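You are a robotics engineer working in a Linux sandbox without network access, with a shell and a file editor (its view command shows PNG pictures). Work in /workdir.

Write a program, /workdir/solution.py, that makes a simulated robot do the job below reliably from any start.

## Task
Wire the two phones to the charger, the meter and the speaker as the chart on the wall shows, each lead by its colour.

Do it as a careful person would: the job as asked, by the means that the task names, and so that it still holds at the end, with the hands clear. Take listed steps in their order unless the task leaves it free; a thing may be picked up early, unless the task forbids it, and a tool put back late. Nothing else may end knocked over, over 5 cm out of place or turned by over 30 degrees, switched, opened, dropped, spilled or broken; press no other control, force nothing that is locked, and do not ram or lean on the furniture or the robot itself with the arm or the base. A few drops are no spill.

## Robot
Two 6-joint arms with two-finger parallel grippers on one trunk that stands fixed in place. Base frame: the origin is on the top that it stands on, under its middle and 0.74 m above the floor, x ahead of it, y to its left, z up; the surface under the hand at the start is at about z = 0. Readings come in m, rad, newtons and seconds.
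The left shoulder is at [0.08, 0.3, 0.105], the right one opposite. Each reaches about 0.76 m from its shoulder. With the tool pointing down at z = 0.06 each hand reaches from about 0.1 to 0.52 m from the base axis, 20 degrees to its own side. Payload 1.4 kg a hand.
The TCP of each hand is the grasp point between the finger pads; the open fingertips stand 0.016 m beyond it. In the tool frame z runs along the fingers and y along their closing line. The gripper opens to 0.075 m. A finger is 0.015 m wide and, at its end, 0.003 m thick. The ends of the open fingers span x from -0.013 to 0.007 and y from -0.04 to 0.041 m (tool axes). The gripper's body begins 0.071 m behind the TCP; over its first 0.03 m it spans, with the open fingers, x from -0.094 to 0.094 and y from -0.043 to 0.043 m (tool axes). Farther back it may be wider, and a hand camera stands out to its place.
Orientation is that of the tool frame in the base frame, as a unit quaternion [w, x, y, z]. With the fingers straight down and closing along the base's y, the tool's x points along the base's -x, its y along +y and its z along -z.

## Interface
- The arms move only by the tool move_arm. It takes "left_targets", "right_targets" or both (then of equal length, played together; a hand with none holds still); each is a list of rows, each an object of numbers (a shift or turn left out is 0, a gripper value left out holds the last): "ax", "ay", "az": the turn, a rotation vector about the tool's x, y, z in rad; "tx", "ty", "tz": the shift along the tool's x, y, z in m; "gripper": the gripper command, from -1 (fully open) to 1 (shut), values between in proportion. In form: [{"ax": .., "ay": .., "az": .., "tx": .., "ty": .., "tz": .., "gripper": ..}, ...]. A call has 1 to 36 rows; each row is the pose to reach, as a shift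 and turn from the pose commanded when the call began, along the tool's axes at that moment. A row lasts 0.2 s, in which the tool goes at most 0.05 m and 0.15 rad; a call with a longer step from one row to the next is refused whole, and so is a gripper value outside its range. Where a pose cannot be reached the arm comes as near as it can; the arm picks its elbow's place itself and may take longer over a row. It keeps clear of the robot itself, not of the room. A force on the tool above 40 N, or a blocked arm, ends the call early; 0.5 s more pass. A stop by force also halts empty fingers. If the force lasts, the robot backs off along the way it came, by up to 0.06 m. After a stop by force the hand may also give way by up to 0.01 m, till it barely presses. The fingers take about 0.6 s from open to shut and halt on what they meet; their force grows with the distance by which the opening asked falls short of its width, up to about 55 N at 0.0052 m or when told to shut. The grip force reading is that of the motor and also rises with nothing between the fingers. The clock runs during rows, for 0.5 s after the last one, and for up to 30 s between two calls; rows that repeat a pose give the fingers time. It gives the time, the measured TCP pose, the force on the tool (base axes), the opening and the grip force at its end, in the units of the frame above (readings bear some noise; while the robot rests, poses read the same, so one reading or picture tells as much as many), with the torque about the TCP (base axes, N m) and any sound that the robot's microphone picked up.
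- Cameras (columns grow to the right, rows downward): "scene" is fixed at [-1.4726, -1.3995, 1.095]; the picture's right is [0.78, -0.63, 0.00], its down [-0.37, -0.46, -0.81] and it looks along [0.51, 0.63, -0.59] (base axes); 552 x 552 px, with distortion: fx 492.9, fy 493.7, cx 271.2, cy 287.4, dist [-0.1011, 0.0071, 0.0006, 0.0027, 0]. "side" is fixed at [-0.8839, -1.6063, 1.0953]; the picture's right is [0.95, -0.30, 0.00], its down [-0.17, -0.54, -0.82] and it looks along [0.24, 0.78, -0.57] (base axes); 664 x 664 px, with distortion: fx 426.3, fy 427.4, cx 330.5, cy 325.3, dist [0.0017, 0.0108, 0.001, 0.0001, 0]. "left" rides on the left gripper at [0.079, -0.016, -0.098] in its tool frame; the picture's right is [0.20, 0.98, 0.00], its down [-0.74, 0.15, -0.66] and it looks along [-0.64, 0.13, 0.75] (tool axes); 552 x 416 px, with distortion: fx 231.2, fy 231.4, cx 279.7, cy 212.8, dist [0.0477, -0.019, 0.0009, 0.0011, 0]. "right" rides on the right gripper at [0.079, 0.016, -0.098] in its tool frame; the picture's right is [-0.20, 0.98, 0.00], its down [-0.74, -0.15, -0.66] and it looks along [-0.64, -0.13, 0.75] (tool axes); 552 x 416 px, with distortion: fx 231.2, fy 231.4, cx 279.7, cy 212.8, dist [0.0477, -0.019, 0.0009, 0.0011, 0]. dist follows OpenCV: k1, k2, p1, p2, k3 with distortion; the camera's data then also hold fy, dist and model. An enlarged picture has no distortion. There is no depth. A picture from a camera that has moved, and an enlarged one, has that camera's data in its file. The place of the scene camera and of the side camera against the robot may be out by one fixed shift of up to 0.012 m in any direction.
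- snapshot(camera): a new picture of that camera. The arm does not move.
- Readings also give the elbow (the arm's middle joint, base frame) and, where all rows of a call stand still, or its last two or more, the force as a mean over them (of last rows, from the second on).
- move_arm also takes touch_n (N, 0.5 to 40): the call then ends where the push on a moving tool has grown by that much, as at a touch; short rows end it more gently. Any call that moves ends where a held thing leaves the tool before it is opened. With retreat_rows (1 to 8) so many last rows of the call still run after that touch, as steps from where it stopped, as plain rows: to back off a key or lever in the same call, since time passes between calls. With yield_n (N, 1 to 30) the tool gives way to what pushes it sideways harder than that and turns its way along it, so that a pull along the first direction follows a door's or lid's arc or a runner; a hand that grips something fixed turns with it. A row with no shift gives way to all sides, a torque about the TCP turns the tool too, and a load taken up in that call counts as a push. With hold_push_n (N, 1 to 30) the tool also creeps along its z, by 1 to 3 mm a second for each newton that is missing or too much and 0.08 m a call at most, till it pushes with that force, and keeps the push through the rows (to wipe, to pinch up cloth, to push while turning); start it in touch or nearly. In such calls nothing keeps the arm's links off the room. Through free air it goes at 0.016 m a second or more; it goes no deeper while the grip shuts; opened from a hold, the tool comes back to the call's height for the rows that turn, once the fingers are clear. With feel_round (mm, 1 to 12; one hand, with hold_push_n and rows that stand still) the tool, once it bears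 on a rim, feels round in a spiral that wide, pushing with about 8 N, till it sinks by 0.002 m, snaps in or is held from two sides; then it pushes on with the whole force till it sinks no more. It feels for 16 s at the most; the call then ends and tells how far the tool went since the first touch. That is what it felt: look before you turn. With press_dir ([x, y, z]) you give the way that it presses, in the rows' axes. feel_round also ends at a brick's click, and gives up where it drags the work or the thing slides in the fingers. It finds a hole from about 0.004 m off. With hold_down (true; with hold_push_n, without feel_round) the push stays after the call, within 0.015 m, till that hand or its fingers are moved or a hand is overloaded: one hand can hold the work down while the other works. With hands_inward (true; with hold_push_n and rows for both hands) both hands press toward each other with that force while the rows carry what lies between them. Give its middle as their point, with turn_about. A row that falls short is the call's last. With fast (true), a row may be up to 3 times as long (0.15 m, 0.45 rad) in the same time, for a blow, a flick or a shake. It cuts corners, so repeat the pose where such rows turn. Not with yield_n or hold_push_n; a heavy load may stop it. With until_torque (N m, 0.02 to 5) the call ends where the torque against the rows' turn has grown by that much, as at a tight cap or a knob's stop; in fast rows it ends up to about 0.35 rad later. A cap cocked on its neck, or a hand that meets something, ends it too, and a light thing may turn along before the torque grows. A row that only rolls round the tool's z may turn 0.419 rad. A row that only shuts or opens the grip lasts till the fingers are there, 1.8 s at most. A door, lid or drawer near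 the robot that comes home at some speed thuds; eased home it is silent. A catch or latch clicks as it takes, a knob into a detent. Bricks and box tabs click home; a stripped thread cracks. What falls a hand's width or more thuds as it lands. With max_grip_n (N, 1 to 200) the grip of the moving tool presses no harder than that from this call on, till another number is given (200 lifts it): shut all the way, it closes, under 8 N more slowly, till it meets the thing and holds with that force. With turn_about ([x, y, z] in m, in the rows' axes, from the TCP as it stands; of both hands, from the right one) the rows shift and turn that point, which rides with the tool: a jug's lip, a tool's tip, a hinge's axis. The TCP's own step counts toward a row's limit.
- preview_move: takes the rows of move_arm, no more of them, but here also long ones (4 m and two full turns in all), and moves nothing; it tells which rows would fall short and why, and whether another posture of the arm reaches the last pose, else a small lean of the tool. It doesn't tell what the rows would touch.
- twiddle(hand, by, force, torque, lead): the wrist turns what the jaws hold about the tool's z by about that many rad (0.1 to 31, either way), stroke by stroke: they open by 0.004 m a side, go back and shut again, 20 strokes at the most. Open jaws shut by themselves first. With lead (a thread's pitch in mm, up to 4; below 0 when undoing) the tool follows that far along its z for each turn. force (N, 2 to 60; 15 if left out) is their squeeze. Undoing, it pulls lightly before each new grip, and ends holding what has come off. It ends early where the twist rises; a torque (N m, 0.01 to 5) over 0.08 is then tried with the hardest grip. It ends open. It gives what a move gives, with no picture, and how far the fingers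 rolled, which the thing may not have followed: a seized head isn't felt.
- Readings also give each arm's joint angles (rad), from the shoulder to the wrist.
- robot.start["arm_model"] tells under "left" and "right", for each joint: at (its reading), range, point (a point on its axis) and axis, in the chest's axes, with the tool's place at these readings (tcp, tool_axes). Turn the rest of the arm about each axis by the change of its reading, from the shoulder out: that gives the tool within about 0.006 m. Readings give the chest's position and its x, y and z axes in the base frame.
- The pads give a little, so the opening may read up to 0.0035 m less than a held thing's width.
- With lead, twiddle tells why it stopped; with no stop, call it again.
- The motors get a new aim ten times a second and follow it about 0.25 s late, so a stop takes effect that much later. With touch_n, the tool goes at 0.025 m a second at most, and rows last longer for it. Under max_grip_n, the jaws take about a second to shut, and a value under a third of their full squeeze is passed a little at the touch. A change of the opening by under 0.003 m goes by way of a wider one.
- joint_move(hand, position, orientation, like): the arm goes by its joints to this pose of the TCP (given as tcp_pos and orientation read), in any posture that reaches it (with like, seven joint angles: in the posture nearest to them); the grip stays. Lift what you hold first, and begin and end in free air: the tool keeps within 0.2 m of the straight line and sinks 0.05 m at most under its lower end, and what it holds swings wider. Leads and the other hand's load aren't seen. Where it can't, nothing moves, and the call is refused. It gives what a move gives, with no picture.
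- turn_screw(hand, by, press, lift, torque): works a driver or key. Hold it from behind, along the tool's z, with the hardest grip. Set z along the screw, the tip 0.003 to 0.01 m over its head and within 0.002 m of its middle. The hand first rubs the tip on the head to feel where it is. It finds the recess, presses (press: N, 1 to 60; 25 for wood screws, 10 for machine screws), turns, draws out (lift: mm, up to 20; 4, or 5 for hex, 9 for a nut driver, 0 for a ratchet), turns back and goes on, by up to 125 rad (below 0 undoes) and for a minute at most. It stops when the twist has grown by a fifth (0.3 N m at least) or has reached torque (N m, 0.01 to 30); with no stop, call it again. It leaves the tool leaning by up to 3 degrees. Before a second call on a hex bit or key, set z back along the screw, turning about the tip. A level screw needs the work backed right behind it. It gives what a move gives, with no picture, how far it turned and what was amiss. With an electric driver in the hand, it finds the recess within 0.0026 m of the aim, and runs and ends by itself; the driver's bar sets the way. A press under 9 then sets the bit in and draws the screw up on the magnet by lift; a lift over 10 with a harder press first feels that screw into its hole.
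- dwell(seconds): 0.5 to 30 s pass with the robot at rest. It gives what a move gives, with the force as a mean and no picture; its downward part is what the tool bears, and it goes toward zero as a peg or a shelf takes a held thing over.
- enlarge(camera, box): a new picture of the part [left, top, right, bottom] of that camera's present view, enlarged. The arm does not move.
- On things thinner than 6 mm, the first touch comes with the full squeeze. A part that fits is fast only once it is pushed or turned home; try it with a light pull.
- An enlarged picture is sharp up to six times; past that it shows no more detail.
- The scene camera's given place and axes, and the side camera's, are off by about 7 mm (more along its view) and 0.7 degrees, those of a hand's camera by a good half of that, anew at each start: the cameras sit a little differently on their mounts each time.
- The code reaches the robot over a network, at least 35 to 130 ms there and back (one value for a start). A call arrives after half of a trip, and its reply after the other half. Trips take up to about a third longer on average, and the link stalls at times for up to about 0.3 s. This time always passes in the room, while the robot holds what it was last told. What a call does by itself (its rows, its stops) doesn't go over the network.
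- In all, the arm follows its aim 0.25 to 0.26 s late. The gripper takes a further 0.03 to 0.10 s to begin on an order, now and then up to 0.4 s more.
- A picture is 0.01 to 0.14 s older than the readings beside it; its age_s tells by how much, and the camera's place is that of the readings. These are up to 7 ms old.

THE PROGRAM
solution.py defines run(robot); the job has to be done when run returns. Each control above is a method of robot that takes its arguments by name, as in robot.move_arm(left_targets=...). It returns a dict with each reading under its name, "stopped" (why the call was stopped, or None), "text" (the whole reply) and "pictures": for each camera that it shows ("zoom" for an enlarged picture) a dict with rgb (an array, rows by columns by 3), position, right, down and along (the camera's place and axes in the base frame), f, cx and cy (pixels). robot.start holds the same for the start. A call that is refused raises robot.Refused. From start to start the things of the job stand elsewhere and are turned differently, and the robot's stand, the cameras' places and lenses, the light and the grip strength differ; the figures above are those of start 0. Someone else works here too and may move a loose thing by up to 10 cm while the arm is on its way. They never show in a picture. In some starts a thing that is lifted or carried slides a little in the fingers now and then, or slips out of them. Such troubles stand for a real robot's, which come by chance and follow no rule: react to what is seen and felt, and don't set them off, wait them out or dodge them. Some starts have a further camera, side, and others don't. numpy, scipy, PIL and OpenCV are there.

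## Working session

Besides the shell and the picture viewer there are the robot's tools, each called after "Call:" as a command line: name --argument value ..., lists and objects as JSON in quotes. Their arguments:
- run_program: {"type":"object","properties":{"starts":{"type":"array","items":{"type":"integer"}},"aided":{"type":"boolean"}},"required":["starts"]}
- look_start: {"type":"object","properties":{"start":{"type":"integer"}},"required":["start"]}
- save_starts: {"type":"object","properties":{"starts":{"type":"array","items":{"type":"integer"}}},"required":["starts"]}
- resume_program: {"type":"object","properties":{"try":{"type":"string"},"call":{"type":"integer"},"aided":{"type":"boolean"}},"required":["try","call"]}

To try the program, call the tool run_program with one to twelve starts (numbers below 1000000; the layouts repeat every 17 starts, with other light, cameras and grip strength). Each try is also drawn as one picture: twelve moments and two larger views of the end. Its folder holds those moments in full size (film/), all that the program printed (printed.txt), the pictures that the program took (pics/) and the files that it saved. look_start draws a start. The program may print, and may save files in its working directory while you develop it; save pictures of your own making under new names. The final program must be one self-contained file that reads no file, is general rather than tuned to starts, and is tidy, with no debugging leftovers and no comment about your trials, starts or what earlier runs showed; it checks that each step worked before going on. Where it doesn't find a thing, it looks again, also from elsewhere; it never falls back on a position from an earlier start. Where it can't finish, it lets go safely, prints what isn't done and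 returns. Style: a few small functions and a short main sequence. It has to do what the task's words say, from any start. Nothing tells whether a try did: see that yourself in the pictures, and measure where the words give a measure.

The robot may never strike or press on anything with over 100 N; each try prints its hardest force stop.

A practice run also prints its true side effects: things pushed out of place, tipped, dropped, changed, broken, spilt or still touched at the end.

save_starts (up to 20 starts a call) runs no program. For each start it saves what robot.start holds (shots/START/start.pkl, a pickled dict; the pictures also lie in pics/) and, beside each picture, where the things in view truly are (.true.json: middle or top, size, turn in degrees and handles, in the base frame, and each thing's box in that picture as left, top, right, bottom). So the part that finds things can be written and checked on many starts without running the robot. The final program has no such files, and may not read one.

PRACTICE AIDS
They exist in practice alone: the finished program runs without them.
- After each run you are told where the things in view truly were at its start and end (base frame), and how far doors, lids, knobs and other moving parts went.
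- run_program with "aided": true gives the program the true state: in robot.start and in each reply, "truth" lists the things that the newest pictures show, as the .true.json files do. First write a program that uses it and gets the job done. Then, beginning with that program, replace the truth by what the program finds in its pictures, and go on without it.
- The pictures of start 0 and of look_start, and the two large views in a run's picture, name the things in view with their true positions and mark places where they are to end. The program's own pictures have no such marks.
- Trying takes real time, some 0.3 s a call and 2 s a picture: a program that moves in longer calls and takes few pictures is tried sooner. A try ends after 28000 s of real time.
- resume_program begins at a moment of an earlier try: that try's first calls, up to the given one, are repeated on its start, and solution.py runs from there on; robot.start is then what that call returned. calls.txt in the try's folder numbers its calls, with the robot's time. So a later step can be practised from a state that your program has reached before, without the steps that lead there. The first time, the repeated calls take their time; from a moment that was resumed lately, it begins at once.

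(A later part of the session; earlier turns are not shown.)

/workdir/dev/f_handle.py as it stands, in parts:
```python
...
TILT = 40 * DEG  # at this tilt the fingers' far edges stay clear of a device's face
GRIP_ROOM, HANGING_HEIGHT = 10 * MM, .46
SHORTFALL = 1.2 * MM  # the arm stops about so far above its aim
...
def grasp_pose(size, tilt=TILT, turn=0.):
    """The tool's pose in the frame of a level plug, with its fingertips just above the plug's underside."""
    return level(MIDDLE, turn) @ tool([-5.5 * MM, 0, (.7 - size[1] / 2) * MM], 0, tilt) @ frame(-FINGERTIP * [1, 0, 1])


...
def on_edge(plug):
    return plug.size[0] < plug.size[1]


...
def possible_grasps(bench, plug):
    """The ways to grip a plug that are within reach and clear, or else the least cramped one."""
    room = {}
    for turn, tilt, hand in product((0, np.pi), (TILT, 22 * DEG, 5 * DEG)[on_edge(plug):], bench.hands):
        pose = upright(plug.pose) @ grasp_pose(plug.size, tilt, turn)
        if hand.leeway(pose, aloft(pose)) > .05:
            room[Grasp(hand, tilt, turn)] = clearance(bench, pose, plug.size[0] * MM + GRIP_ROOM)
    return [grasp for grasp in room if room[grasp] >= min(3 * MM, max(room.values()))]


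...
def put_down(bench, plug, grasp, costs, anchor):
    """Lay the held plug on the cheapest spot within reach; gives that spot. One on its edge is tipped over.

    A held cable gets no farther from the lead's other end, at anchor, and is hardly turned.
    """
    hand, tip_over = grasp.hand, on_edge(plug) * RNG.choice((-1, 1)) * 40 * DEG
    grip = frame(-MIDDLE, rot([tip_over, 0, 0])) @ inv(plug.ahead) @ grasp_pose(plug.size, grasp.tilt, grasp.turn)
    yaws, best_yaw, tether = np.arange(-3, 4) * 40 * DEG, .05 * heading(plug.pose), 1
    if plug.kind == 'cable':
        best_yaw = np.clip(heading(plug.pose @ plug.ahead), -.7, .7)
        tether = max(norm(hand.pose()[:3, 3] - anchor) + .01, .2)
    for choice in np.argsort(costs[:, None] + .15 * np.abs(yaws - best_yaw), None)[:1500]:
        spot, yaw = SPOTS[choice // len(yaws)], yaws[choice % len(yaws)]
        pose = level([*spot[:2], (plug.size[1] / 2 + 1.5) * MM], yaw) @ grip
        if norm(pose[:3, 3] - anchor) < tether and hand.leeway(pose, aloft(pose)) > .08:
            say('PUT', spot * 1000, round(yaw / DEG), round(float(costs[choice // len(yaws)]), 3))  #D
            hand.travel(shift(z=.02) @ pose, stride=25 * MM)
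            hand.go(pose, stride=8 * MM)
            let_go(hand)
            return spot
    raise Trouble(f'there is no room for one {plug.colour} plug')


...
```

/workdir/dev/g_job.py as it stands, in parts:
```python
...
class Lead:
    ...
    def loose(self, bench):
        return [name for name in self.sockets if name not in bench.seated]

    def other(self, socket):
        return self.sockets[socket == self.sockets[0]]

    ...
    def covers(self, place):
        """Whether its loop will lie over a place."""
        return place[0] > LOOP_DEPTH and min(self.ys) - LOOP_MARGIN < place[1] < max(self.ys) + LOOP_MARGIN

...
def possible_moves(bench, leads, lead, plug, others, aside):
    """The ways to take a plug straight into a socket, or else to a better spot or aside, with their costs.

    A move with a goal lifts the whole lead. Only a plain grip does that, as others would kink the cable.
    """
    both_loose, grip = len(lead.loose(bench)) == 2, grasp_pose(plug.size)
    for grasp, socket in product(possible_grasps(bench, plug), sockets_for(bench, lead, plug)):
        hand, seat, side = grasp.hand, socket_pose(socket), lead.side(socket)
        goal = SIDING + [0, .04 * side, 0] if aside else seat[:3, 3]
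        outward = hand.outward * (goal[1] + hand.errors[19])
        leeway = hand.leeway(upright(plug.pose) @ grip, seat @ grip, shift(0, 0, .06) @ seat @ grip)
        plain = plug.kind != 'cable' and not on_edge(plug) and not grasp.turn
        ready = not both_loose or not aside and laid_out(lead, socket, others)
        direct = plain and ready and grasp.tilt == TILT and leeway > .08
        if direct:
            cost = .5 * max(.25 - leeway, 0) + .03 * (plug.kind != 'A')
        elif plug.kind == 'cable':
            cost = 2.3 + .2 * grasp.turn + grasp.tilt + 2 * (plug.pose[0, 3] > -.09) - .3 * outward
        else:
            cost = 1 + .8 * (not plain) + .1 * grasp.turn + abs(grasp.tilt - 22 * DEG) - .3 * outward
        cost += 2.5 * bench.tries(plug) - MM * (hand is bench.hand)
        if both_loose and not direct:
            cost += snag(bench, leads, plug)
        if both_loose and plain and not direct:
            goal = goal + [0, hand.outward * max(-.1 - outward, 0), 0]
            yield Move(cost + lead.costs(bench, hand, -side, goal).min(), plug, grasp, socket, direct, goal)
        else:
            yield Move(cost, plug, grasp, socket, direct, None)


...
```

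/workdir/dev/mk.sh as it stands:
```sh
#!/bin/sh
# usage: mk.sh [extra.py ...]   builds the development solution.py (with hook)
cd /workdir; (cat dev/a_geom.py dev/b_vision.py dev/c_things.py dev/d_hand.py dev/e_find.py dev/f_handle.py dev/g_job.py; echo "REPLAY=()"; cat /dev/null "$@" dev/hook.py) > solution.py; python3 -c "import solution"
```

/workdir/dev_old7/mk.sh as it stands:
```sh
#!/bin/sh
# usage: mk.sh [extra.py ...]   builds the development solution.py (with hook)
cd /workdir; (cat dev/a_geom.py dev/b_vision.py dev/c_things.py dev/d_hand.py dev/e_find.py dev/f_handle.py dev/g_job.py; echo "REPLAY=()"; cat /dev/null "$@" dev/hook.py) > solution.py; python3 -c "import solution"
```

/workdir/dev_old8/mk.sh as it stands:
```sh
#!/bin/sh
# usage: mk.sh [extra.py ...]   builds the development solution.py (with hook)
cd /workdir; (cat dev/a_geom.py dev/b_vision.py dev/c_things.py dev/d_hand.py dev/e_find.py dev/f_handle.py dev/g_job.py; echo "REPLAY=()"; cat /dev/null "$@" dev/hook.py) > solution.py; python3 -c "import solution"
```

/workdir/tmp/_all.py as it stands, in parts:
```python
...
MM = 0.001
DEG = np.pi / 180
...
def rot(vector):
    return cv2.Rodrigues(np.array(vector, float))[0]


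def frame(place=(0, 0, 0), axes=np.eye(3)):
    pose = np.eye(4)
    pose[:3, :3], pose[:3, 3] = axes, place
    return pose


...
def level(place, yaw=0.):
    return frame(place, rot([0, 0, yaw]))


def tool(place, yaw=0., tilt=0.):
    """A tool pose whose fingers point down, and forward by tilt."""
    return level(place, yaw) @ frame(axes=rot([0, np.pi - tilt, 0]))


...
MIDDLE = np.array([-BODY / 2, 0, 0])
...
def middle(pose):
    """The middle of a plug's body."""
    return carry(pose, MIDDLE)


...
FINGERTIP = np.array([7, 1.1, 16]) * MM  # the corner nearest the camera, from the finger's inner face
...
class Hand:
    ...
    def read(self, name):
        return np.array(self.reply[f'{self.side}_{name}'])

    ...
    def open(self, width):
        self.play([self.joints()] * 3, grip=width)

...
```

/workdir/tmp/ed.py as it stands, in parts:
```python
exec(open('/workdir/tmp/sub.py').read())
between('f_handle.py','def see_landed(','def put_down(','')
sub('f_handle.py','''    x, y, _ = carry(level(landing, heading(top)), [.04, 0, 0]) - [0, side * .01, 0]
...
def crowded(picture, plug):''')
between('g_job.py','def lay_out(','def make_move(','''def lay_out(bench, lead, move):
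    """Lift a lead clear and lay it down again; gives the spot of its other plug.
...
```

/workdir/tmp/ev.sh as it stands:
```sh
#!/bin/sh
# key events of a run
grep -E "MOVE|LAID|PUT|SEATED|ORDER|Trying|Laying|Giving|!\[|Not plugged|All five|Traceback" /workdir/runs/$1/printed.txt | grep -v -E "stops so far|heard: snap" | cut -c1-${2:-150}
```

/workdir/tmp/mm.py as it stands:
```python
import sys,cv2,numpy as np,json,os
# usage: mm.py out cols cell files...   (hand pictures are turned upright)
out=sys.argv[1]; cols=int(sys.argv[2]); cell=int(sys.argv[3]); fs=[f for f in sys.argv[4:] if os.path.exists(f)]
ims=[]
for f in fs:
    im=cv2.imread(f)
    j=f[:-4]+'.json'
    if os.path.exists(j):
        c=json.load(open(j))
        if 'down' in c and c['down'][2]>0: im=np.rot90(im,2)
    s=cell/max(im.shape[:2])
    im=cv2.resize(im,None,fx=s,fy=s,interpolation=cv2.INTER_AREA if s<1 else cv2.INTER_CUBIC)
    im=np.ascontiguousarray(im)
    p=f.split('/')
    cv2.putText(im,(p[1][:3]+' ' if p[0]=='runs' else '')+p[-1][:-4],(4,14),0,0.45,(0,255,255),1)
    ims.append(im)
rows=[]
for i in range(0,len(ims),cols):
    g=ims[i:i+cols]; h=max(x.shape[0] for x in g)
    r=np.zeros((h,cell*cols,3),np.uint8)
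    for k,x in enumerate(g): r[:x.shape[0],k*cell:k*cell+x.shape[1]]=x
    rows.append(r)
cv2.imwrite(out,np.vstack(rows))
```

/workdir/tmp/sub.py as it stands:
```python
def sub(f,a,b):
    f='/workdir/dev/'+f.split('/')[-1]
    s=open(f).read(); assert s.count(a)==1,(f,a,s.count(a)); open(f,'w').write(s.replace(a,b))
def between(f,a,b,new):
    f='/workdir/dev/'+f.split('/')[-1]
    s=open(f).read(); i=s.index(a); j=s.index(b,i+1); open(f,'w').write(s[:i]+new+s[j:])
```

```bash
cd /workdir && python3 - <<'E'
exec(open('/workdir/tmp/sub.py').read())
f='f_handle.py'
sub(f,"GRIP_ROOM, HANGING_HEIGHT","TILTS = np.r_[TILT, np.radians((22, 5, -10, -22))]  # the last ones are for places close to a shoulder\nGRIP_ROOM, HANGING_HEIGHT")
sub(f,'''    return level(MIDDLE, turn) @ tool([-5.5 * MM, 0, (.7 - size[1] / 2) * MM], 0, tilt) @ frame(-FINGERTIP * [1, 0, 1])
''','''    corner = np.array([-5.5, 0, .7 - size[1] / 2 - 13 * min(np.sin(tilt), 0)]) * MM
    return level(MIDDLE, turn) @ tool(corner, 0, tilt) @ frame(-FINGERTIP * [1, 0, 1])
''')
sub(f,"product((0, np.pi), (TILT, 22 * DEG, 5 * DEG)[on_edge(plug):], bench.hands)","product((0, np.pi), TILTS[int(on_edge(plug)):], bench.hands)")
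sub(f,'''    grip = frame(-MIDDLE, rot([tip_over, 0, 0])) @ inv(plug.ahead) @ grasp_pose(plug.size, grasp.tilt, grasp.turn)
''','''    grip = grasp_pose(plug.size, max(grasp.tilt, 0), grasp.turn)
    grip = frame(-MIDDLE, rot([tip_over, 0, 0])) @ inv(plug.ahead) @ grip
''')
g='g_job.py'
sub(g,"cost = 2.3 + .2 * grasp.turn + grasp.tilt + 2","cost = 2.3 + .2 * grasp.turn + abs(grasp.tilt) + 2")
E
sed -i 's/|Not plugged|/|No loose|Not plugged|/' tmp/ev.sh; for s in 93 37 48; do echo == $s; sh tmp/ev.sh 028_start$s 170; done
```

```text
== 93
[38] ORDER purple {'black': ['orange'], 'blue': ['orange', 'red'], 'orange': ['purple', 'red'], 'purple': [], 'red': ['black', 'orange']}
[42] MOVE purple pink phone USB (13, 8) [-81.0 -193.4 3.1 | 0.2 0.2 -22.1] False right 22 0 cost 0.99 [   0. -263.] 58.7
[49] LAID -1 [-150. -210.]
[53] PUT [-120. -260.    4.] 0 0.092
[61] MOVE purple pink phone USB (13, 8) [-106.8 -254.8 4.4 | -2.3 1.1 23.8] False right 22 0 cost 1.03 [   0. -263.] 97.6
[68] LAID -1 [-110. -150.]
[72] PUT [ -80. -240.    4.] 0 0.057
[80] MOVE purple meter OUT (16, 9) [-94.0 -157.6 3.9 | -1.0 3.3 29.5] True right 40 0 cost -0.00 None 136.6
[110] SEATED meter OUT
[115] MOVE purple pink phone USB (13, 8) [-45.3 -246.3 4.0 | -0.8 0.6 3.0] True right 40 0 cost 0.03 None 178.5
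[170] SEATED pink phone USB
[179] ORDER black {'black': ['orange'], 'blue': ['orange', 'red'], 'orange': ['red'], 'red': ['black', 'orange']}
[183] MOVE orange meter IN (13, 8) [-82.7 61.0 4.6 | 1.7 1.1 -6.9] False left 22 0 cost 0.89 [-100.  310.] 252.7
[190] LAID -1 [-120.  390.]
[194] PUT [-120.  310.    4.] 0 0.0
[205] ORDER black {'black': [], 'blue': ['red'], 'orange': ['red'], 'red': ['black']}
[210] MOVE black speaker AUX (10, 10) [-65.5 216.6 4.4 | 0.1 -2.9 -0.7] False left 22 0 cost 0.94 [  0. 155.] 307.8
[217] LAID 1 [-120.   70.]
[221] PUT [-120.  150.    4.] 0 0.0
[229] MOVE black speaker AUX (10, 10) [-107.0 150.5 4.4 | -2.2 -1.6 -10.0] True left 40 0 cost 0.03 None 344.6
[257] SEATED speaker AUX
[262] MOVE black white phone jack (10, 10) [-106.1 57.6 4.2 | -0.4 -1.6 -40.4] True left 40 0 cost 0.03 None 384.7
[288] SEATED white phone jack
[297] ORDER red {'blue': ['red'], 'orange': ['red'], 'red': []}
[301] MOVE red charger 5 V (11, 11) [-14.9 -101.6 4.8 | 0.8 -0.6 52.9] False right 40 0 cost 1.49 [0. 2.] 437.0
[308] LAID -1 [-110.   60.]
[312] PUT [-130.  -20.    4.] 0 0.016
[321] MOVE red charger 5 V (11, 11) [-114.0 -21.4 4.2 | -0.1 0.3 5.2] True left 40 0 cost 0.03 None 489.2
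[351] SEATED charger 5 V
[356] MOVE red speaker 5 V (11, 11) [-83.3 86.1 5.1 | 0.4 0.7 28.8] True left 40 0 cost 0.03 None 529.0
[384] SEATED speaker 5 V
[393] ORDER blue {'blue': [], 'orange': []}
[397] MOVE blue charger 1 (16, 9) [-20.8 -337.8 3.9 | -1.0 1.0 7.7] False right 22 0 cost 1.35 [  0. -40.] 579.0
[404] LAID -1 [-150.   10.]
[408] PUT [-120.  -70.    4.] 0 0.0
[416] MOVE blue charger 1 (16, 9) [-107.3 -70.8 4.7 | -1.1 1.1 8.3] True right 40 0 cost -0.00 None 617.7
[442] SEATED charger 1
[447] MOVE blue white phone USB (13, 8) [-120.2 51.4 4.6 | -5.4 0.8 47.6] True left 40 0 cost 0.03 None 574.6
[499] SEATED white phone USB
[508] ORDER orange {'orange': []}
[513] MOVE orange meter IN (13, 8) [-103.3 311.2 4.5 | 0.7 0.5 6.8] False left 22 0 cost 1.36 [   0. -146.] 742.5
[520] LAID -1 [-120.  -70.]
[524] PUT [-120. -130.    4.] 0 0.022
[532] MOVE orange charger 2 (16, 9) [-106.2 -88.9 4.1 | -0.2 0.9 12.6] True left 40 0 cost -0.00 None 789.4
[556] SEATED charger 2
[561] MOVE orange meter IN (13, 8) [-67.5 -155.5 4.0 | 0.4 0.3 -18.3] True right 40 0 cost 0.03 None 741.3
[586] SEATED meter IN
All five leads are plugged in.
== 37
[38] ORDER black {'black': ['orange'], 'blue': ['orange', 'red'], 'orange': ['purple'], 'purple': ['blue'], 'red': ['black', 'orange']}
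[43] MOVE orange meter IN (13, 8) [-141.6 32.9 3.4 | -0.9 1.6 -12.4] False left 22 0 cost 0.92 [-100.  310.] 64.7
[50] LAID -1 [-120.  390.]
[54] PUT [-120.  310.    4.] 0 0.0
[65] ORDER black {'black': [], 'blue': ['red'], 'orange': ['purple'], 'purple': ['blue'], 'red': ['black']}
[70] MOVE black speaker AUX (10, 10) [-87.7 178.4 5.3 | -0.1 -0.9 23.4] False left 22 0 cost 0.94 [  0. 155.] 119.5
[77] LAID 1 [-120.   80.]
[81] PUT [-120.  160.    4.] 0 0.0
[89] MOVE black speaker AUX (10, 10) [-101.7 158.6 4.8 | -1.7 -1.4 -11.1] True left 40 0 cost 0.03 None 157.6
[113] SEATED speaker AUX
[118] MOVE black white phone jack (10, 10) [-105.0 82.9 5.0 | -0.8 -0.9 -22.9] True left 40 0 cost 0.03 None 192.9
[169] SEATED white phone jack
[178] ORDER red {'blue': ['red'], 'orange': ['purple'], 'purple': ['blue'], 'red': []}
[182] MOVE red charger 5 V (11, 11) [-54.2 -35.1 4.7 | 1.2 -0.1 4.4] False left 22 0 cost 1.02 [0. 2.] 259.6
[190] LAID -1 [-120.   80.]
[194] PUT [-160.  -10.    4.] 0 0.086
[202] MOVE red charger 5 V (11, 11) [-146.4 -9.1 6.8 | -9.5 -2.4 0.8] True left 40 0 cost 0.03 None 315.5
[228] SEATED charger 5 V
[233] MOVE red speaker 5 V (11, 11) [-96.1 91.3 4.7 | -0.2 0.3 35.5] True left 40 0 cost 0.03 None 354.4
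[261] SEATED speaker 5 V
[270] ORDER blue {'blue': [], 'orange': ['purple'], 'purple': ['blue']}
[274] MOVE blue white phone USB (13, 8) [-154.4 -207.9 2.7 | -1.9 1.3 23.3] False right 22 0 cost 1.09 [ 0.   50.57] 408.5
[281] LAID 1 [-120.  -30.]
[285] PUT [-160.   20.    4.] 0 0.057
[293] MOVE blue charger 1 (16, 9) [-140.3 -15.5 2.7 | 0.3 1.1 -7.4] True right 40 0 cost -0.00 None 457.5
[317] SEATED charger 1
[323] MOVE blue white phone USB (13, 8) [-102.8 55.6 3.6 | -3.2 1.1 41.9] True left 40 0 cost 0.03 None 500.7
Trying again: another lead lies across one blue plug
[330] MOVE blue white phone USB (4, 4) [-154.0 10.4 2.0 | 0.0 0.0 40.0] False left 5 0 cost 2.35 None 511.4
[336] PUT [-140.   10.    4.] 40 0.077
[343] MOVE blue white phone USB (13, 8) [-134.1 39.2 2.7 | -4.2 1.6 59.6] False left 22 0 cost 0.96 None 530.1
[350] PUT [-130.   10.    4.] 0 0.08
[357] MOVE blue white phone USB (13, 8) [-97.3 34.3 3.8 | -1.6 2.2 35.8] True left 40 0 cost 0.03 None 552.8
[385] SEATED white phone USB
[394] ORDER purple {'orange': ['purple'], 'purple': []}
[398] MOVE purple pink phone USB (13, 8) [-61.1 -174.0 2.5 | 0.3 0.0 -3.1] False right 22 0 cost 0.94 [   0. -263.] 603.7
[405] LAID -1 [-120. -180.]
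[409] PUT [-120. -260.    4.] 0 0.0
[417] MOVE purple meter OUT (16, 9) [-111.9 -191.4 2.7 | -1.3 0.8 20.4] True right 40 0 cost -0.00 None 645.0
[445] SEATED meter OUT
[450] MOVE purple pink phone USB (13, 8) [-81.5 -278.6 2.6 | 2.6 0.3 -27.2] True right 40 0 cost 0.03 None 688.0
[476] SEATED pink phone USB
[485] ORDER orange {'orange': []}
[489] MOVE orange charger 2 (16, 9) [-117.4 375.3 4.7 | 0.1 0.1 22.5] False left 22 0 cost 1.13 [  0. -82.] 737.7
[496] LAID 1 [-120. -140.]
[500] PUT [-120.  -80.    4.] 0 0.03
[508] MOVE orange charger 2 (16, 9) [-105.2 -79.0 3.3 | 0.4 0.4 -9.6] True left 40 0 cost -0.00 None 780.7
[538] SEATED charger 2
[543] MOVE orange meter IN (13, 8) [-84.1 -163.6 3.5 | 0.8 0.5 -29.3] True right 40 0 cost 0.03 None 733.5
[568] SEATED meter IN
All five leads are plugged in.
== 48
[38] ORDER black {'black': ['orange'], 'blue': ['orange', 'red'], 'orange': ['purple'], 'purple': ['blue'], 'red': ['black', 'orange']}
[43] MOVE orange charger 2 (16, 9) [-82.6 86.2 4.0 | 1.4 0.1 -34.9] False left 22 0 cost 0.94 [-100.  390.] 62.9
[50] LAID 1 [-120.  310.]
[54] PUT [-120.  390.    4.] 0 0.0
[65] ORDER black {'black': [], 'blue': ['red'], 'orange': ['purple'], 'purple': ['blue'], 'red': ['black']}
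[70] MOVE black white phone jack (10, 10) [-43.9 202.0 5.1 | -2.4 6.3 58.5] False left 22 0 cost 0.96 [ 0. 97.] 123.2
Trying again: the fingers do not close on one black plug alone
[82] MOVE black speaker AUX (10, 10) [-100.5 209.0 3.4 | 2.5 4.3 83.3] False left 22 0 cost 0.99 [  0. 155.] 143.2
[89] LAID 1 [-90. 100.]
[93] PUT [-120.  180.    4.] 0 0.0
[101] MOVE black white phone jack (10, 10) [-120.8 123.2 4.7 | -2.1 -0.1 -36.6] True left 40 0 cost 0.03 None 186.4
Laying a plug down again: one black plug has shifted in the fingers
[110] PUT [-120.  130.    4.] 0 0.002
[118] MOVE black white phone jack (10, 10) [-108.0 131.1 6.6 | -0.6 -0.2 1.7] True left 40 0 cost 0.03 None 212.5
[142] SEATED white phone jack
[147] MOVE black speaker AUX (10, 10) [-75.1 197.5 6.5 | 2.3 1.2 46.8] True left 40 0 cost 0.03 None 246.3
[171] SEATED speaker AUX
[180] ORDER red {'blue': ['red'], 'orange': ['purple'], 'purple': ['blue'], 'red': []}
[184] MOVE red speaker 5 V (11, 11) [-51.4 32.0 5.2 | 0.6 0.2 -23.2] False left 22 0 cost 1.14 [  0. 195.] 288.9
[192] LAID 1 [-110.  140.]
[196] PUT [-120.  230.    4.] 0 0.021
[204] MOVE red speaker 5 V (11, 11) [-106.7 232.0 4.7 | 0.1 -0.1 -2.1] True left 40 0 cost 0.03 None 342.4
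[232] SEATED speaker 5 V
[237] MOVE red charger 5 V (11, 11) [-100.0 111.3 4.1 | 1.0 3.2 -32.7] True left 40 0 cost 0.03 None 382.1
[263] SEATED charger 5 V
[272] ORDER blue {'blue': [], 'orange': ['purple'], 'purple': ['blue']}
[276] MOVE blue charger 1 (16, 9) [-135.5 -267.7 3.4 | 0.5 0.1 -11.9] False right 22 0 cost 1.08 [  0. -40.] 434.5
[283] LAID -1 [-140.   10.]
[287] PUT [-120.  -70.    4.] 0 0.002
[295] MOVE blue charger 1 (16, 9) [-105.6 -71.7 3.7 | -0.4 0.3 6.1] True right 40 0 cost -0.00 None 476.3
[321] SEATED charger 1
[326] MOVE blue white phone USB (13, 8) [-119.6 54.6 3.0 | -1.9 0.8 49.6] True left 40 0 cost 0.03 None 430.1
[353] SEATED white phone USB
[362] ORDER purple {'orange': ['purple'], 'purple': []}
[366] MOVE purple pink phone USB (13, 8) [-58.5 -175.6 3.6 | -0.3 -0.0 0.6] False right 22 0 cost 0.98 [   0. -263.] 570.8
[373] LAID -1 [-130. -180.]
[377] PUT [-120. -260.    4.] 0 0.0
[385] MOVE purple meter OUT (16, 9) [-123.2 -187.0 3.5 | -0.9 0.9 26.3] True right 40 0 cost -0.00 None 611.2
[413] SEATED meter OUT
[418] MOVE purple pink phone USB (13, 8) [-80.2 -279.6 3.0 | 0.7 -0.1 -28.3] True right 40 0 cost 0.03 None 653.2
[444] SEATED pink phone USB
[453] ORDER orange {'orange': []}
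[457] MOVE orange meter IN (13, 8) [-114.6 320.5 4.5 | -1.2 0.7 -19.1] False left 22 0 cost 1.37 [   0. -146.] 703.0
[464] LAID -1 [-120.  -80.]
[468] PUT [-120. -140.    4.] 0 0.023
[476] MOVE orange charger 2 (16, 9) [-113.5 -97.3 3.6 | -0.2 0.3 15.4] True left 40 0 cost -0.00 None 750.6
[500] SEATED charger 2
[506] MOVE orange meter IN (13, 8) [-67.9 -161.1 3.4 | 0.6 1.2 -18.2] True right 40 0 cost 0.03 None 792.0
[530] SEATED meter IN
All five leads are plugged in.
```

```bash
cd /workdir && for a in "93 115 171" "93 447 500" "37 118 170"; do set -- $a; echo "== $a"; awk -v a=$2 -v b=$3 '{n=substr($1,2)+0; if($1 ~ /^\[/) cur=n; if(cur>=a&&cur<=b) print}' runs/028_start$1/printed.txt | grep -E "held|aim|push|!\[|miss|width" | cut -c1-150; done; python3 tmp/mm.py tmp/m.jpg 3 460 runs/028_start35/d217_over.jpg runs/028_start35/d220_examine.jpg runs/028_start35/d229_shut.jpg runs/028_start37/d32[12]_over.jpg runs/028_start37/d325_examine.jpg runs/028_start37/d334_shut.jpg; ls runs/028_start35 | grep -E "d2[123]"
```

```text
== 93 115 171
[119]  miss [1.8 -0.5 2.9 | -0.0 0.3 0.3] higher 0.0
[120]  width 12.1 (13, 8) 12.4
[124]  held [-0.0 0.2 -3.3 | 0.1 -1.6 0.4] 0.86
[128]  aim [-0.2 0.1 1.9 | -0.1 0.2 0.1]
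[130]  aim [-0.7 0.9 -0.5 | 0.1 -0.0 -0.0]
[132]  aim [0.6 -0.7 0.1 | 0.1 -0.1 -0.3]
[134]   push 0 [-0.1 -1.2 -1.0 | 0.0 0.0 0.0] [-1.3  0.  -1.2] 
[136]   push 2 [0.6 -1.3 -0.9 | 0.0 0.0 0.0] [-3.8 -0.2  1.1] 
[138]   push 4.5 [0.8 -1.3 -1.0 | 0.0 0.0 0.0] [-5.4  0.6  0.6] 
[140]   push 7 [0.8 -1.3 -1.0 | 0.0 0.0 0.0] [-8.6 -0.1  0.8] 
[142]   push 10 [1.0 -1.3 -0.9 | 0.0 0.0 0.0] [-11.6   0.1   0.8] 
[144]   push 13 [1.0 -1.2 -0.8 | 0.0 0.0 0.0] [-14.4  -0.6   0.4] 
[146]   push 0 [-8.7 -3.6 -2.7 | 0.0 0.0 0.0] [ 0.7 -0.3  0.1] 
[149]  held [-0.2 0.1 -3.3 | 0.1 -1.6 0.1] 0.76
[153]  aim [0.4 1.0 -0.2 | -0.1 0.0 0.3]
[155]  aim [-0.7 1.1 -0.6 | -0.0 0.2 0.1]
[157]  aim [0.1 -1.3 0.7 | 0.2 0.1 -0.0]
[159]  aim [0.1 0.4 0.2 | -0.1 -0.0 -0.1]
[161]   push 0 [-0.3 0.9 0.7 | 0.0 0.0 0.0] [-1.4 -0.5 -0.1] 
[163]   push 2 [1.0 1.1 0.6 | 0.0 0.0 0.0] [-4.  -0.2  0.5] 
[165]   push 4.5 [1.7 1.1 0.7 | 0.0 0.0 0.0] [-6.3 -0.2  0.1] 
[167]   push 7 [2.8 1.0 0.7 | 0.0 0.0 0.0] [-7.9  0.9  1.2] 
  ![168] heard: snap
[169]   push 10 [7.0 0.7 0.9 | 0.0 0.0 0.0] [-10.4   0.3  -0.8] snap
== 93 447 500
[452]  miss [1.6 3.0 3.0 | -0.3 0.3 0.3] higher 0.0
[453]  width 12.8 (13, 8) 15.6
[457]  held [0.9 0.4 -1.9 | -0.1 -1.6 1.2] 0.8
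[461]  aim [-1.7 -0.5 0.7 | 0.5 -0.1 0.5]
[463]  aim [1.4 -0.8 1.3 | -0.2 -0.3 0.0]
[465]  aim [0.6 -0.2 -1.5 | 0.0 0.1 -0.2]
[467]  aim [-0.8 0.5 -0.7 | 0.1 0.1 0.2]
[469]   push 0 [-0.0 -0.5 -1.8 | 0.0 0.0 0.0] [-2.1  0.3 -1.8] 
[471]   push 2 [0.4 -0.3 -1.9 | 0.0 0.0 0.0] [-2.4  0.3 -0.6] 
[473]   push 4.5 [0.8 -0.5 -1.9 | 0.0 0.0 0.0] [-4.5 -0.1 -1. ] 
[475]   push 0 [-8.2 1.0 -0.9 | 0.0 0.0 0.0] [0.7 0.6 0.5] 
[478]  held [2.3 0.5 -1.9 | 0.6 -2.7 0.7] 0.83
[482]  aim [0.1 -0.3 2.1 | 0.1 -0.3 0.6]
[484]  aim [-1.0 0.5 -0.7 | 0.2 0.3 -0.1]
[486]  aim [0.3 -0.4 0.3 | -0.0 -0.0 0.1]
[488]   push 0 [1.0 -0.1 0.5 | 0.0 0.0 0.0] [-2.   0.4  0.4] 
[490]   push 2 [1.6 0.0 -1.8 | 0.0 0.0 0.0] [-1.7  0.1 -0.3] 
[492]   push 4.5 [2.4 -0.1 -1.8 | 0.0 0.0 0.0] [-1.6 -1.6  0.1] 
[494]   push 7 [3.4 -0.1 -1.7 | 0.0 0.0 0.0] [-6.2  0.2  0.7] 
[496]   push 10 [4.5 0.2 -1.8 | 0.0 0.0 0.0] [-9.  -0.1 -1.1] 
  ![497] heard: snap
[498]   push 13 [7.9 0.3 -1.5 | 0.0 0.0 0.0] [-12.2   0.   -1.6] snap
== 37 118 170
[122]  miss [1.7 0.6 0.3 | -0.2 0.5 -0.1] higher 0.0
[123]  width 9.1 (10, 10) 21.3
[127]  held [-1.4 -0.0 1.5 | 0.0 -3.6 0.0] 0.86
[131]  aim [-0.6 0.7 -0.7 | 0.2 0.4 -0.1]
[133]  aim [-0.6 -0.4 -0.2 | -0.2 0.0 0.1]
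[135]   push 0 [-0.3 -0.2 -0.6 | 0.0 0.0 0.0] [-0.9  0.7  0.3] 
[137]   push 2 [0.4 -0.4 -0.5 | 0.0 0.0 0.0] [-3.1 -0.2  1.5] 
[139]   push 4.5 [0.6 -0.3 -0.3 | 0.0 0.0 0.0] [-5.6  0.4  0. ] 
[141]   push 7 [0.7 -0.3 -0.3 | 0.0 0.0 0.0] [-8.7  0.2  2.7] 
[143]   push 10 [0.8 -0.3 -0.3 | 0.0 0.0 0.0] [-10.2   0.7   1.2] 
[145]   push 13 [0.9 -0.3 -0.2 | 0.0 0.0 0.0] [-14.1   0.6   1.4] 
[147]   push 0 [-8.0 1.5 -0.1 | 0.0 0.0 0.0] [ 0.6 -1.   0.1] 
[150]  held [-1.1 0.0 0.6 | -0.0 -1.5 0.0] 0.71
[154]  aim [-0.7 0.4 0.7 | 0.2 0.2 0.2]
[156]  aim [-0.2 0.7 -0.4 | 0.2 0.0 -0.1]
[158]   push 0 [1.8 0.3 1.2 | 0.0 0.0 0.0] [-0.5 -0.1 -0.7] 
[160]   push 2 [4.5 -0.0 1.6 | 0.0 0.0 0.0] [-2.9 -0.8  0.9] 
[162]   push 4.5 [8.0 -0.1 1.6 | 0.0 0.0 0.0] [-5.8  0.4 -0.1] 
[164]   push 7 [9.2 -0.0 1.6 | 0.0 0.0 0.0] [-7.9  0.7  1. ] 
[166]   push 10 [10.0 -0.1 1.5 | 0.0 0.0 0.0] [-9.1  0.5  0.6] 
  ![167] heard: snap
[168]   push 13 [14.2 -0.0 1.5 | 0.0 0.0 0.0] [-10.6  -0.7   0.2] snap
d217_over.jpg
d218_examine.jpg
d220_examine.jpg
d224_over.jpg
d225_examine.jpg
d227_cable.jpg
d231_shut.jpg
d237_over.jpg
d238_examine.jpg
```

View /workdir/tmp/m.jpg

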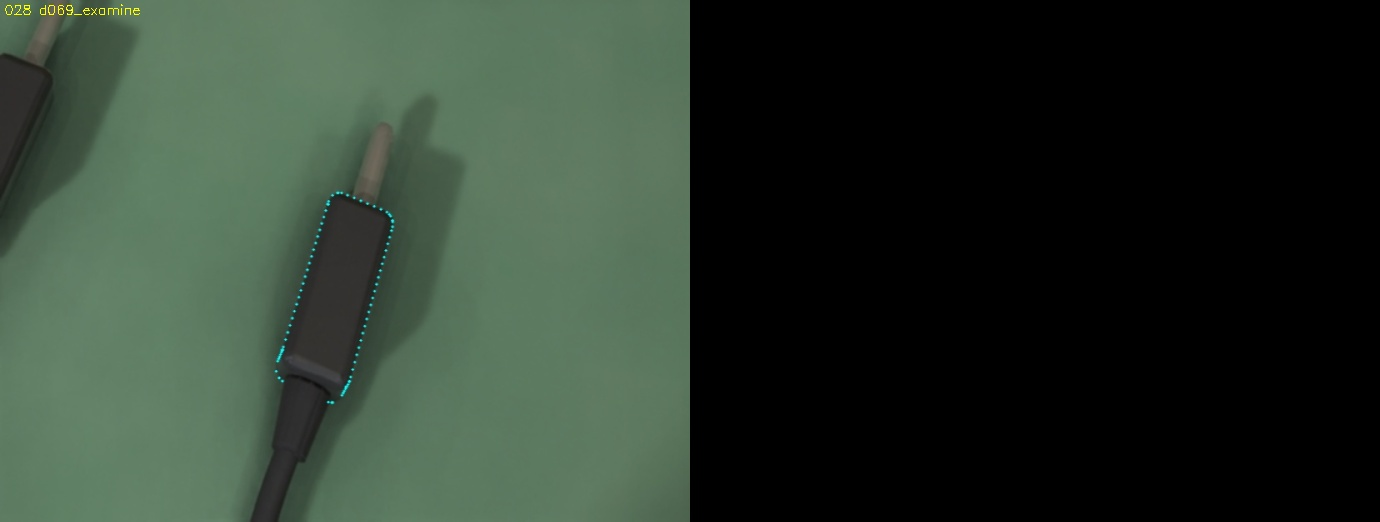

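```bash
cd /workdir && python3 - <<'E'
exec(open('/workdir/tmp/sub.py').read())
g='g_job.py'
sub(g,'''            cost = .5 * max(.25 - leeway, 0) + .03 * (plug.kind != 'A')
''','''            cost = .5 * max(.25 - leeway, 0) + .03 * (plug.kind != 'A') + .1 * (not by_loop)
''')
sub(g,'''    both_loose, grip = len(lead.loose(bench)) == 2, grasp_pose(plug.size)
''','''    both_loose, grip = len(lead.loose(bench)) == 2, grasp_pose(plug.size)
    by_loop = any(other.covers(middle(plug.pose)) for other in leads if not other.loose(bench))
''')
sub(g,'''    A move with a goal lifts the whole lead. Only a plain grip does that, as others would kink the cable.
''','''    A move with a goal lifts the whole lead. Only a plain grip does that, as others would kink the cable.
    A plug by a connected lead's loop goes in first, as its other end would drag it under that.
''')
E
sh dev/mk.sh
```

```text
(no output)
```

Call:
run_program --starts '[52,19,22,28]'

```text
start 52: the program ran to its end; ended at 840 s after 538 calls; force stops 0; side effects: none; picture: runs/029_start52/film.png
truly, at the start (base frame, m): black lead middle [0.18, 0.291, 0.002]; black plug middle [0.288, 0.297, 0.005], turned -101.0 degrees; orange lead middle [0.27, 0.152, 0.004]; orange plug middle [0.357, 0.213, 0.005], turned -70.0 degrees; orange plug middle [0.374, 0.162, 0.004], turned -70.0 degrees; red lead middle [0.252, 0.093, 0.002]; red plug middle [0.358, 0.1, 0.006], turned -101.0 degrees; red plug middle [0.348, 0.047, 0.006], turned -101.0 degrees; purple lead middle [0.254, -0.025, 0.002]; purple plug middle [0.359, -0.037, 0.005], turned -111.0 degrees; purple plug middle [0.339, -0.087, 0.004], turned -111.0 degrees; blue lead middle [0.254, -0.23, 0.002]; blue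 plug middle [0.342, -0.172, 0.004], turned -72.0 degrees; blue plug middle [0.36, -0.223, 0.005], turned -72.0 degrees; test speaker middle [0.499, 0.275, 0.066], turned -90.0 degrees; guide disc middle [0.46, -0.335, 0.009], turned -90.0 degrees
truly, at the end (base frame, m): black lead middle [0.352, 0.227, 0.021]; black plug middle [0.453, 0.255, 0.046], turned -90.0 degrees; orange lead middle [0.353, -0.013, 0.025]; orange plug middle [0.451, 0.017, 0.047], turned -90.0 degrees; orange plug middle [0.45, -0.046, 0.046], turned -90.0 degrees; red lead middle [0.361, 0.199, 0.027]; red plug middle [0.452, 0.295, 0.046], turned -90.0 degrees; red plug middle [0.452, 0.102, 0.046], turned -90.0 degrees; purple lead middle [0.352, -0.123, 0.022]; purple plug middle [0.451, -0.086, 0.046], turned -90.0 degrees; purple plug middle [0.45, -0.163, 0.038], turned -90.0 degrees; blue lead middle [0.352, 0.117, 0.022]; blue plug middle [0.449, 0.17, 0.038], turned -90.0 degrees; blue plug middle [0.451, 0.06, 0.046], turned -91.0 degrees; orange swivel cap middle [0.26, -0.376, 0.007], turned -90.0 degrees; green swivel cap middle [0.308, -0.376, 0.007], turned -90.0 degrees
                                                                                                                                                                                                                                                                                                                                                                                                                                                                                                                                                                                                                                                                                                                                                                                                                                                                                                                                                                                                                                                                                                                                                                                                                                                        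                                                                                                                                                                                                                                                                                                                                                                                                                                                                                                                                                                                                                                                                                                                                                                                                                                                                                                                                                                                                                                                                                                                                                                                                                                                                                                                                          .

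start 19: the program ran to its end; ended at 905 s after 554 calls; force stops 0; side effects: none; picture: runs/029_start19/film.png
truly, at the start (base frame, m): black lead middle [0.298, 0.386, 0.002]; black plug middle [0.404, 0.365, 0.005], turned -116.0 degrees; black plug middle [0.381, 0.316, 0.005], turned -116.0 degrees; orange lead middle [0.307, 0.206, 0.002]; orange plug middle [0.406, 0.244, 0.005], turned -84.0 degrees; orange plug middle [0.411, 0.19, 0.004], turned -84.0 degrees; red lead middle [0.241, 0.119, 0.002]; red plug middle [0.348, 0.123, 0.006], turned -103.0 degrees; red plug middle [0.336, 0.07, 0.006], turned -103.0 degrees; purple lead middle [0.292, 0.038, 0.002]; purple plug middle [0.4, 0.031, 0.005], turned -114.0 degrees; purple plug middle [0.377, -0.018, 0.004], turned -114.0 degrees; blue lead middle [0.206, -0.087, 0.002]; blue plug middle [0.31, -0.081, 0.004], turned -102.0 degrees; blue plug middle [0.3, -0.135, 0.005], turned -102.0 degrees; test speaker middle [0.499, 0.325, 0.066], turned -90.0 degrees
truly, at the end (base frame, m): black lead middle [0.352, 0.279, 0.021]; black plug middle [0.454, 0.305, 0.046], turned -90.0 degrees; black plug middle [0.454, 0.247, 0.038], turned -90.0 degrees; orange lead middle [0.353, 0.038, 0.024]; orange plug middle [0.452, 0.068, 0.046], turned -90.0 degrees; orange plug middle [0.45, 0.004, 0.046], turned -90.0 degrees; red lead middle [0.361, 0.248, 0.027]; red plug middle [0.451, 0.344, 0.046], turned -89.0 degrees; red plug middle [0.451, 0.152, 0.046], turned -90.0 degrees; purple lead middle [0.352, -0.08, 0.022]; purple plug middle [0.451, -0.036, 0.046], turned -90.0 degrees; purple plug middle [0.45, -0.113, 0.038], turned -90.0 degrees; blue lead middle [0.353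, 0.165, 0.022]; blue plug middle [0.45, 0.22, 0.037], turned -90.0 degrees; blue plug middle [0.451, 0.11, 0.046], turned -90.0 degrees; orange swivel cap middle [0.26, -0.326, 0.007], turned -90.0 degrees
                                                                                                                                                                                                                                                                                                                                                                                                                                                                                                                                                                                                                                                                                                                                                                                                                                                                                                                                                                                                                                                                                                                                                                                                                                                                                                                                                                                                                                                                                                                                                                                                                                                                                                                                                                                                                                                                                                                                                                                                                                                                                                                                                                                                                                                                                 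                                                                                                                                                                                                                                                                                                                 .

start 22: the program ran to its end; ended at 862 s after 541 calls; force stops 0; side effects: none; picture: runs/029_start22/film.png
truly, at the start (base frame, m): black lead middle [0.286, 0.201, 0.002]; black plug middle [0.392, 0.18, 0.005], turned -115.0 degrees; black plug middle [0.369, 0.132, 0.005], turned -115.0 degrees; orange lead middle [0.29, 0.037, 0.002]; orange plug middle [0.372, 0.078, 0.005], turned -58.0 degrees; orange plug middle [0.399, 0.031, 0.004], turned -58.0 degrees; red lead middle [0.234, -0.022, 0.002]; red plug middle [0.339, -0.01, 0.006], turned -98.0 degrees; red plug middle [0.332, -0.063, 0.006], turned -98.0 degrees; purple lead middle [0.304, -0.177, 0.002]; purple plug middle [0.4, -0.143, 0.005], turned -77.0 degrees; purple plug middle [0.411, -0.196, 0.004], turned -77.0 degrees; blue lead middle [0.205, -0.24, 0.002]; blue plug middle [0.307, -0.217, 0.004], turned -92.0 degrees; blue plug middle [0.306, -0.271, 0.005], turned -92.0 degrees; pink phone middle [0.531, -0.263, 0.038], turned -90.0 degrees
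truly, at the end (base frame, m): black lead middle [0.352, 0.126, 0.02]; black plug middle [0.453, 0.155, 0.046], turned -90.0 degrees; black plug middle [0.454, 0.097, 0.037], turned -90.0 degrees; orange lead middle [0.363, -0.123, 0.027]; orange plug middle [0.452, -0.082, 0.046], turned 90.0 degrees; orange plug middle [0.45, -0.146, 0.046], turned 90.0 degrees; red lead middle [0.379, 0.111, 0.034]; red plug middle [0.452, 0.195, 0.046], turned -90.0 degrees; red plug middle [0.452, 0.002, 0.046], turned -90.0 degrees; purple lead middle [0.353, -0.21, 0.022]; purple plug middle [0.451, -0.186, 0.046], turned -90.0 degrees; purple plug middle [0.45, -0.263, 0.038], turned -90.0 degrees; blue lead middle [0.353, 0.015, 0.021]; blue plug middle [0.45, 0.071, 0.037], turned -90.0 degrees; blue plug middle [0.451, -0.04, 0.046], turned -90.0 degrees; blue swivel cap middle [0.26, -0.428, 0.007], turned -90.0 degrees
                                                                                                                                                                                                                                                                                                                                                                                                                                                                                                                                                                                                                                                                                                                                                                                                                                                                                                                                                                                                                                                                                                                                                                                                                                                                                                                                                                                                                                                                                                                           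                                                                                                                                                                                                                                                                                                                                                                                                                                                                                                                                                                                                                                                                                                                                                                                                                                                                                                                                                                                                                                                                       .

start 28: the program ran to its end; ended at 880 s after 563 calls; force stops 0; side effects: none; picture: runs/029_start28/film.png
truly, at the start (base frame, m): black plug middle [0.317, 0.411, 0.005], turned -99.0 degrees; black plug middle [0.308, 0.358, 0.005], turned -99.0 degrees; orange lead middle [0.217, 0.273, 0.002]; orange plug middle [0.322, 0.29, 0.005], turned -95.0 degrees; orange plug middle [0.315, 0.237, 0.004], turned -95.0 degrees; red lead middle [0.188, 0.113, 0.003]; purple lead middle [0.206, 0.041, 0.003]; purple plug middle [0.306, 0.063, 0.005], turned -92.0 degrees; blue lead middle [0.204, -0.116, 0.002]; test speaker middle [0.449, 0.375, 0.066], turned -90.0 degrees; white phone middle [0.481, 0.278, 0.038], turned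 -90.0 degrees; guide disc middle [0.41, -0.235, 0.009], turned -90.0 degrees; lock knob middle [0.315, -0.28, 0.009], turned -90.0 degrees; bench charger middle [0.459, 0.16, 0.052], turned -90.0 degrees; screwdriver set leaflet middle [0.581, -0.4, 0.133], turned -90.0 degrees; purple bit middle [0.396, -0.535, 0.031], turned -90.0 degrees
truly, at the end (base frame, m): black lead middle [0.302, 0.325, 0.02]; black plug middle [0.404, 0.355, 0.046], turned -90.0 degrees; black plug middle [0.404, 0.297, 0.037], turned -90.0 degrees; orange lead middle [0.302, 0.088, 0.025]; orange plug middle [0.401, 0.118, 0.046], turned -90.0 degrees; orange plug middle [0.4, 0.054, 0.046], turned -90.0 degrees; red lead middle [0.311, 0.301, 0.025]; purple lead middle [0.302, -0.021, 0.022]; purple plug middle [0.401, 0.014, 0.046], turned -90.0 degrees; blue lead middle [0.303, 0.214, 0.022]; orange bit middle [0.264, -0.535, 0.031], turned -90.0 degrees; red bit middle [0.308, -0.535, 0.031], turned -90.0 degrees; green bit middle [0.22, -0.535, 0.031], turned -90.0 degrees; blue bit middle [0.352, -0.535, 0.031], turned -90.0 degrees; lock knob middle [0.315, -0.28, 0.009], turned -90.0 degrees; test speaker middle [0.449, 0.375, 0.066], turned -90.0 degrees
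                                                                                                                                                                                                                                                                                                                                                                                                                                                                                                                                                                                                                                                                                                                                                                                                                                                                                                                                                                                                                                                                                                                                                                                                                                                                                                                                                                                                                                                                                                                                                                                                                                                                                                                                                                                                                                                                                                                                                                                                                                                                                                                                                                                                                                                                                                                                                                                                                                                                                                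                                                                                                  .
```

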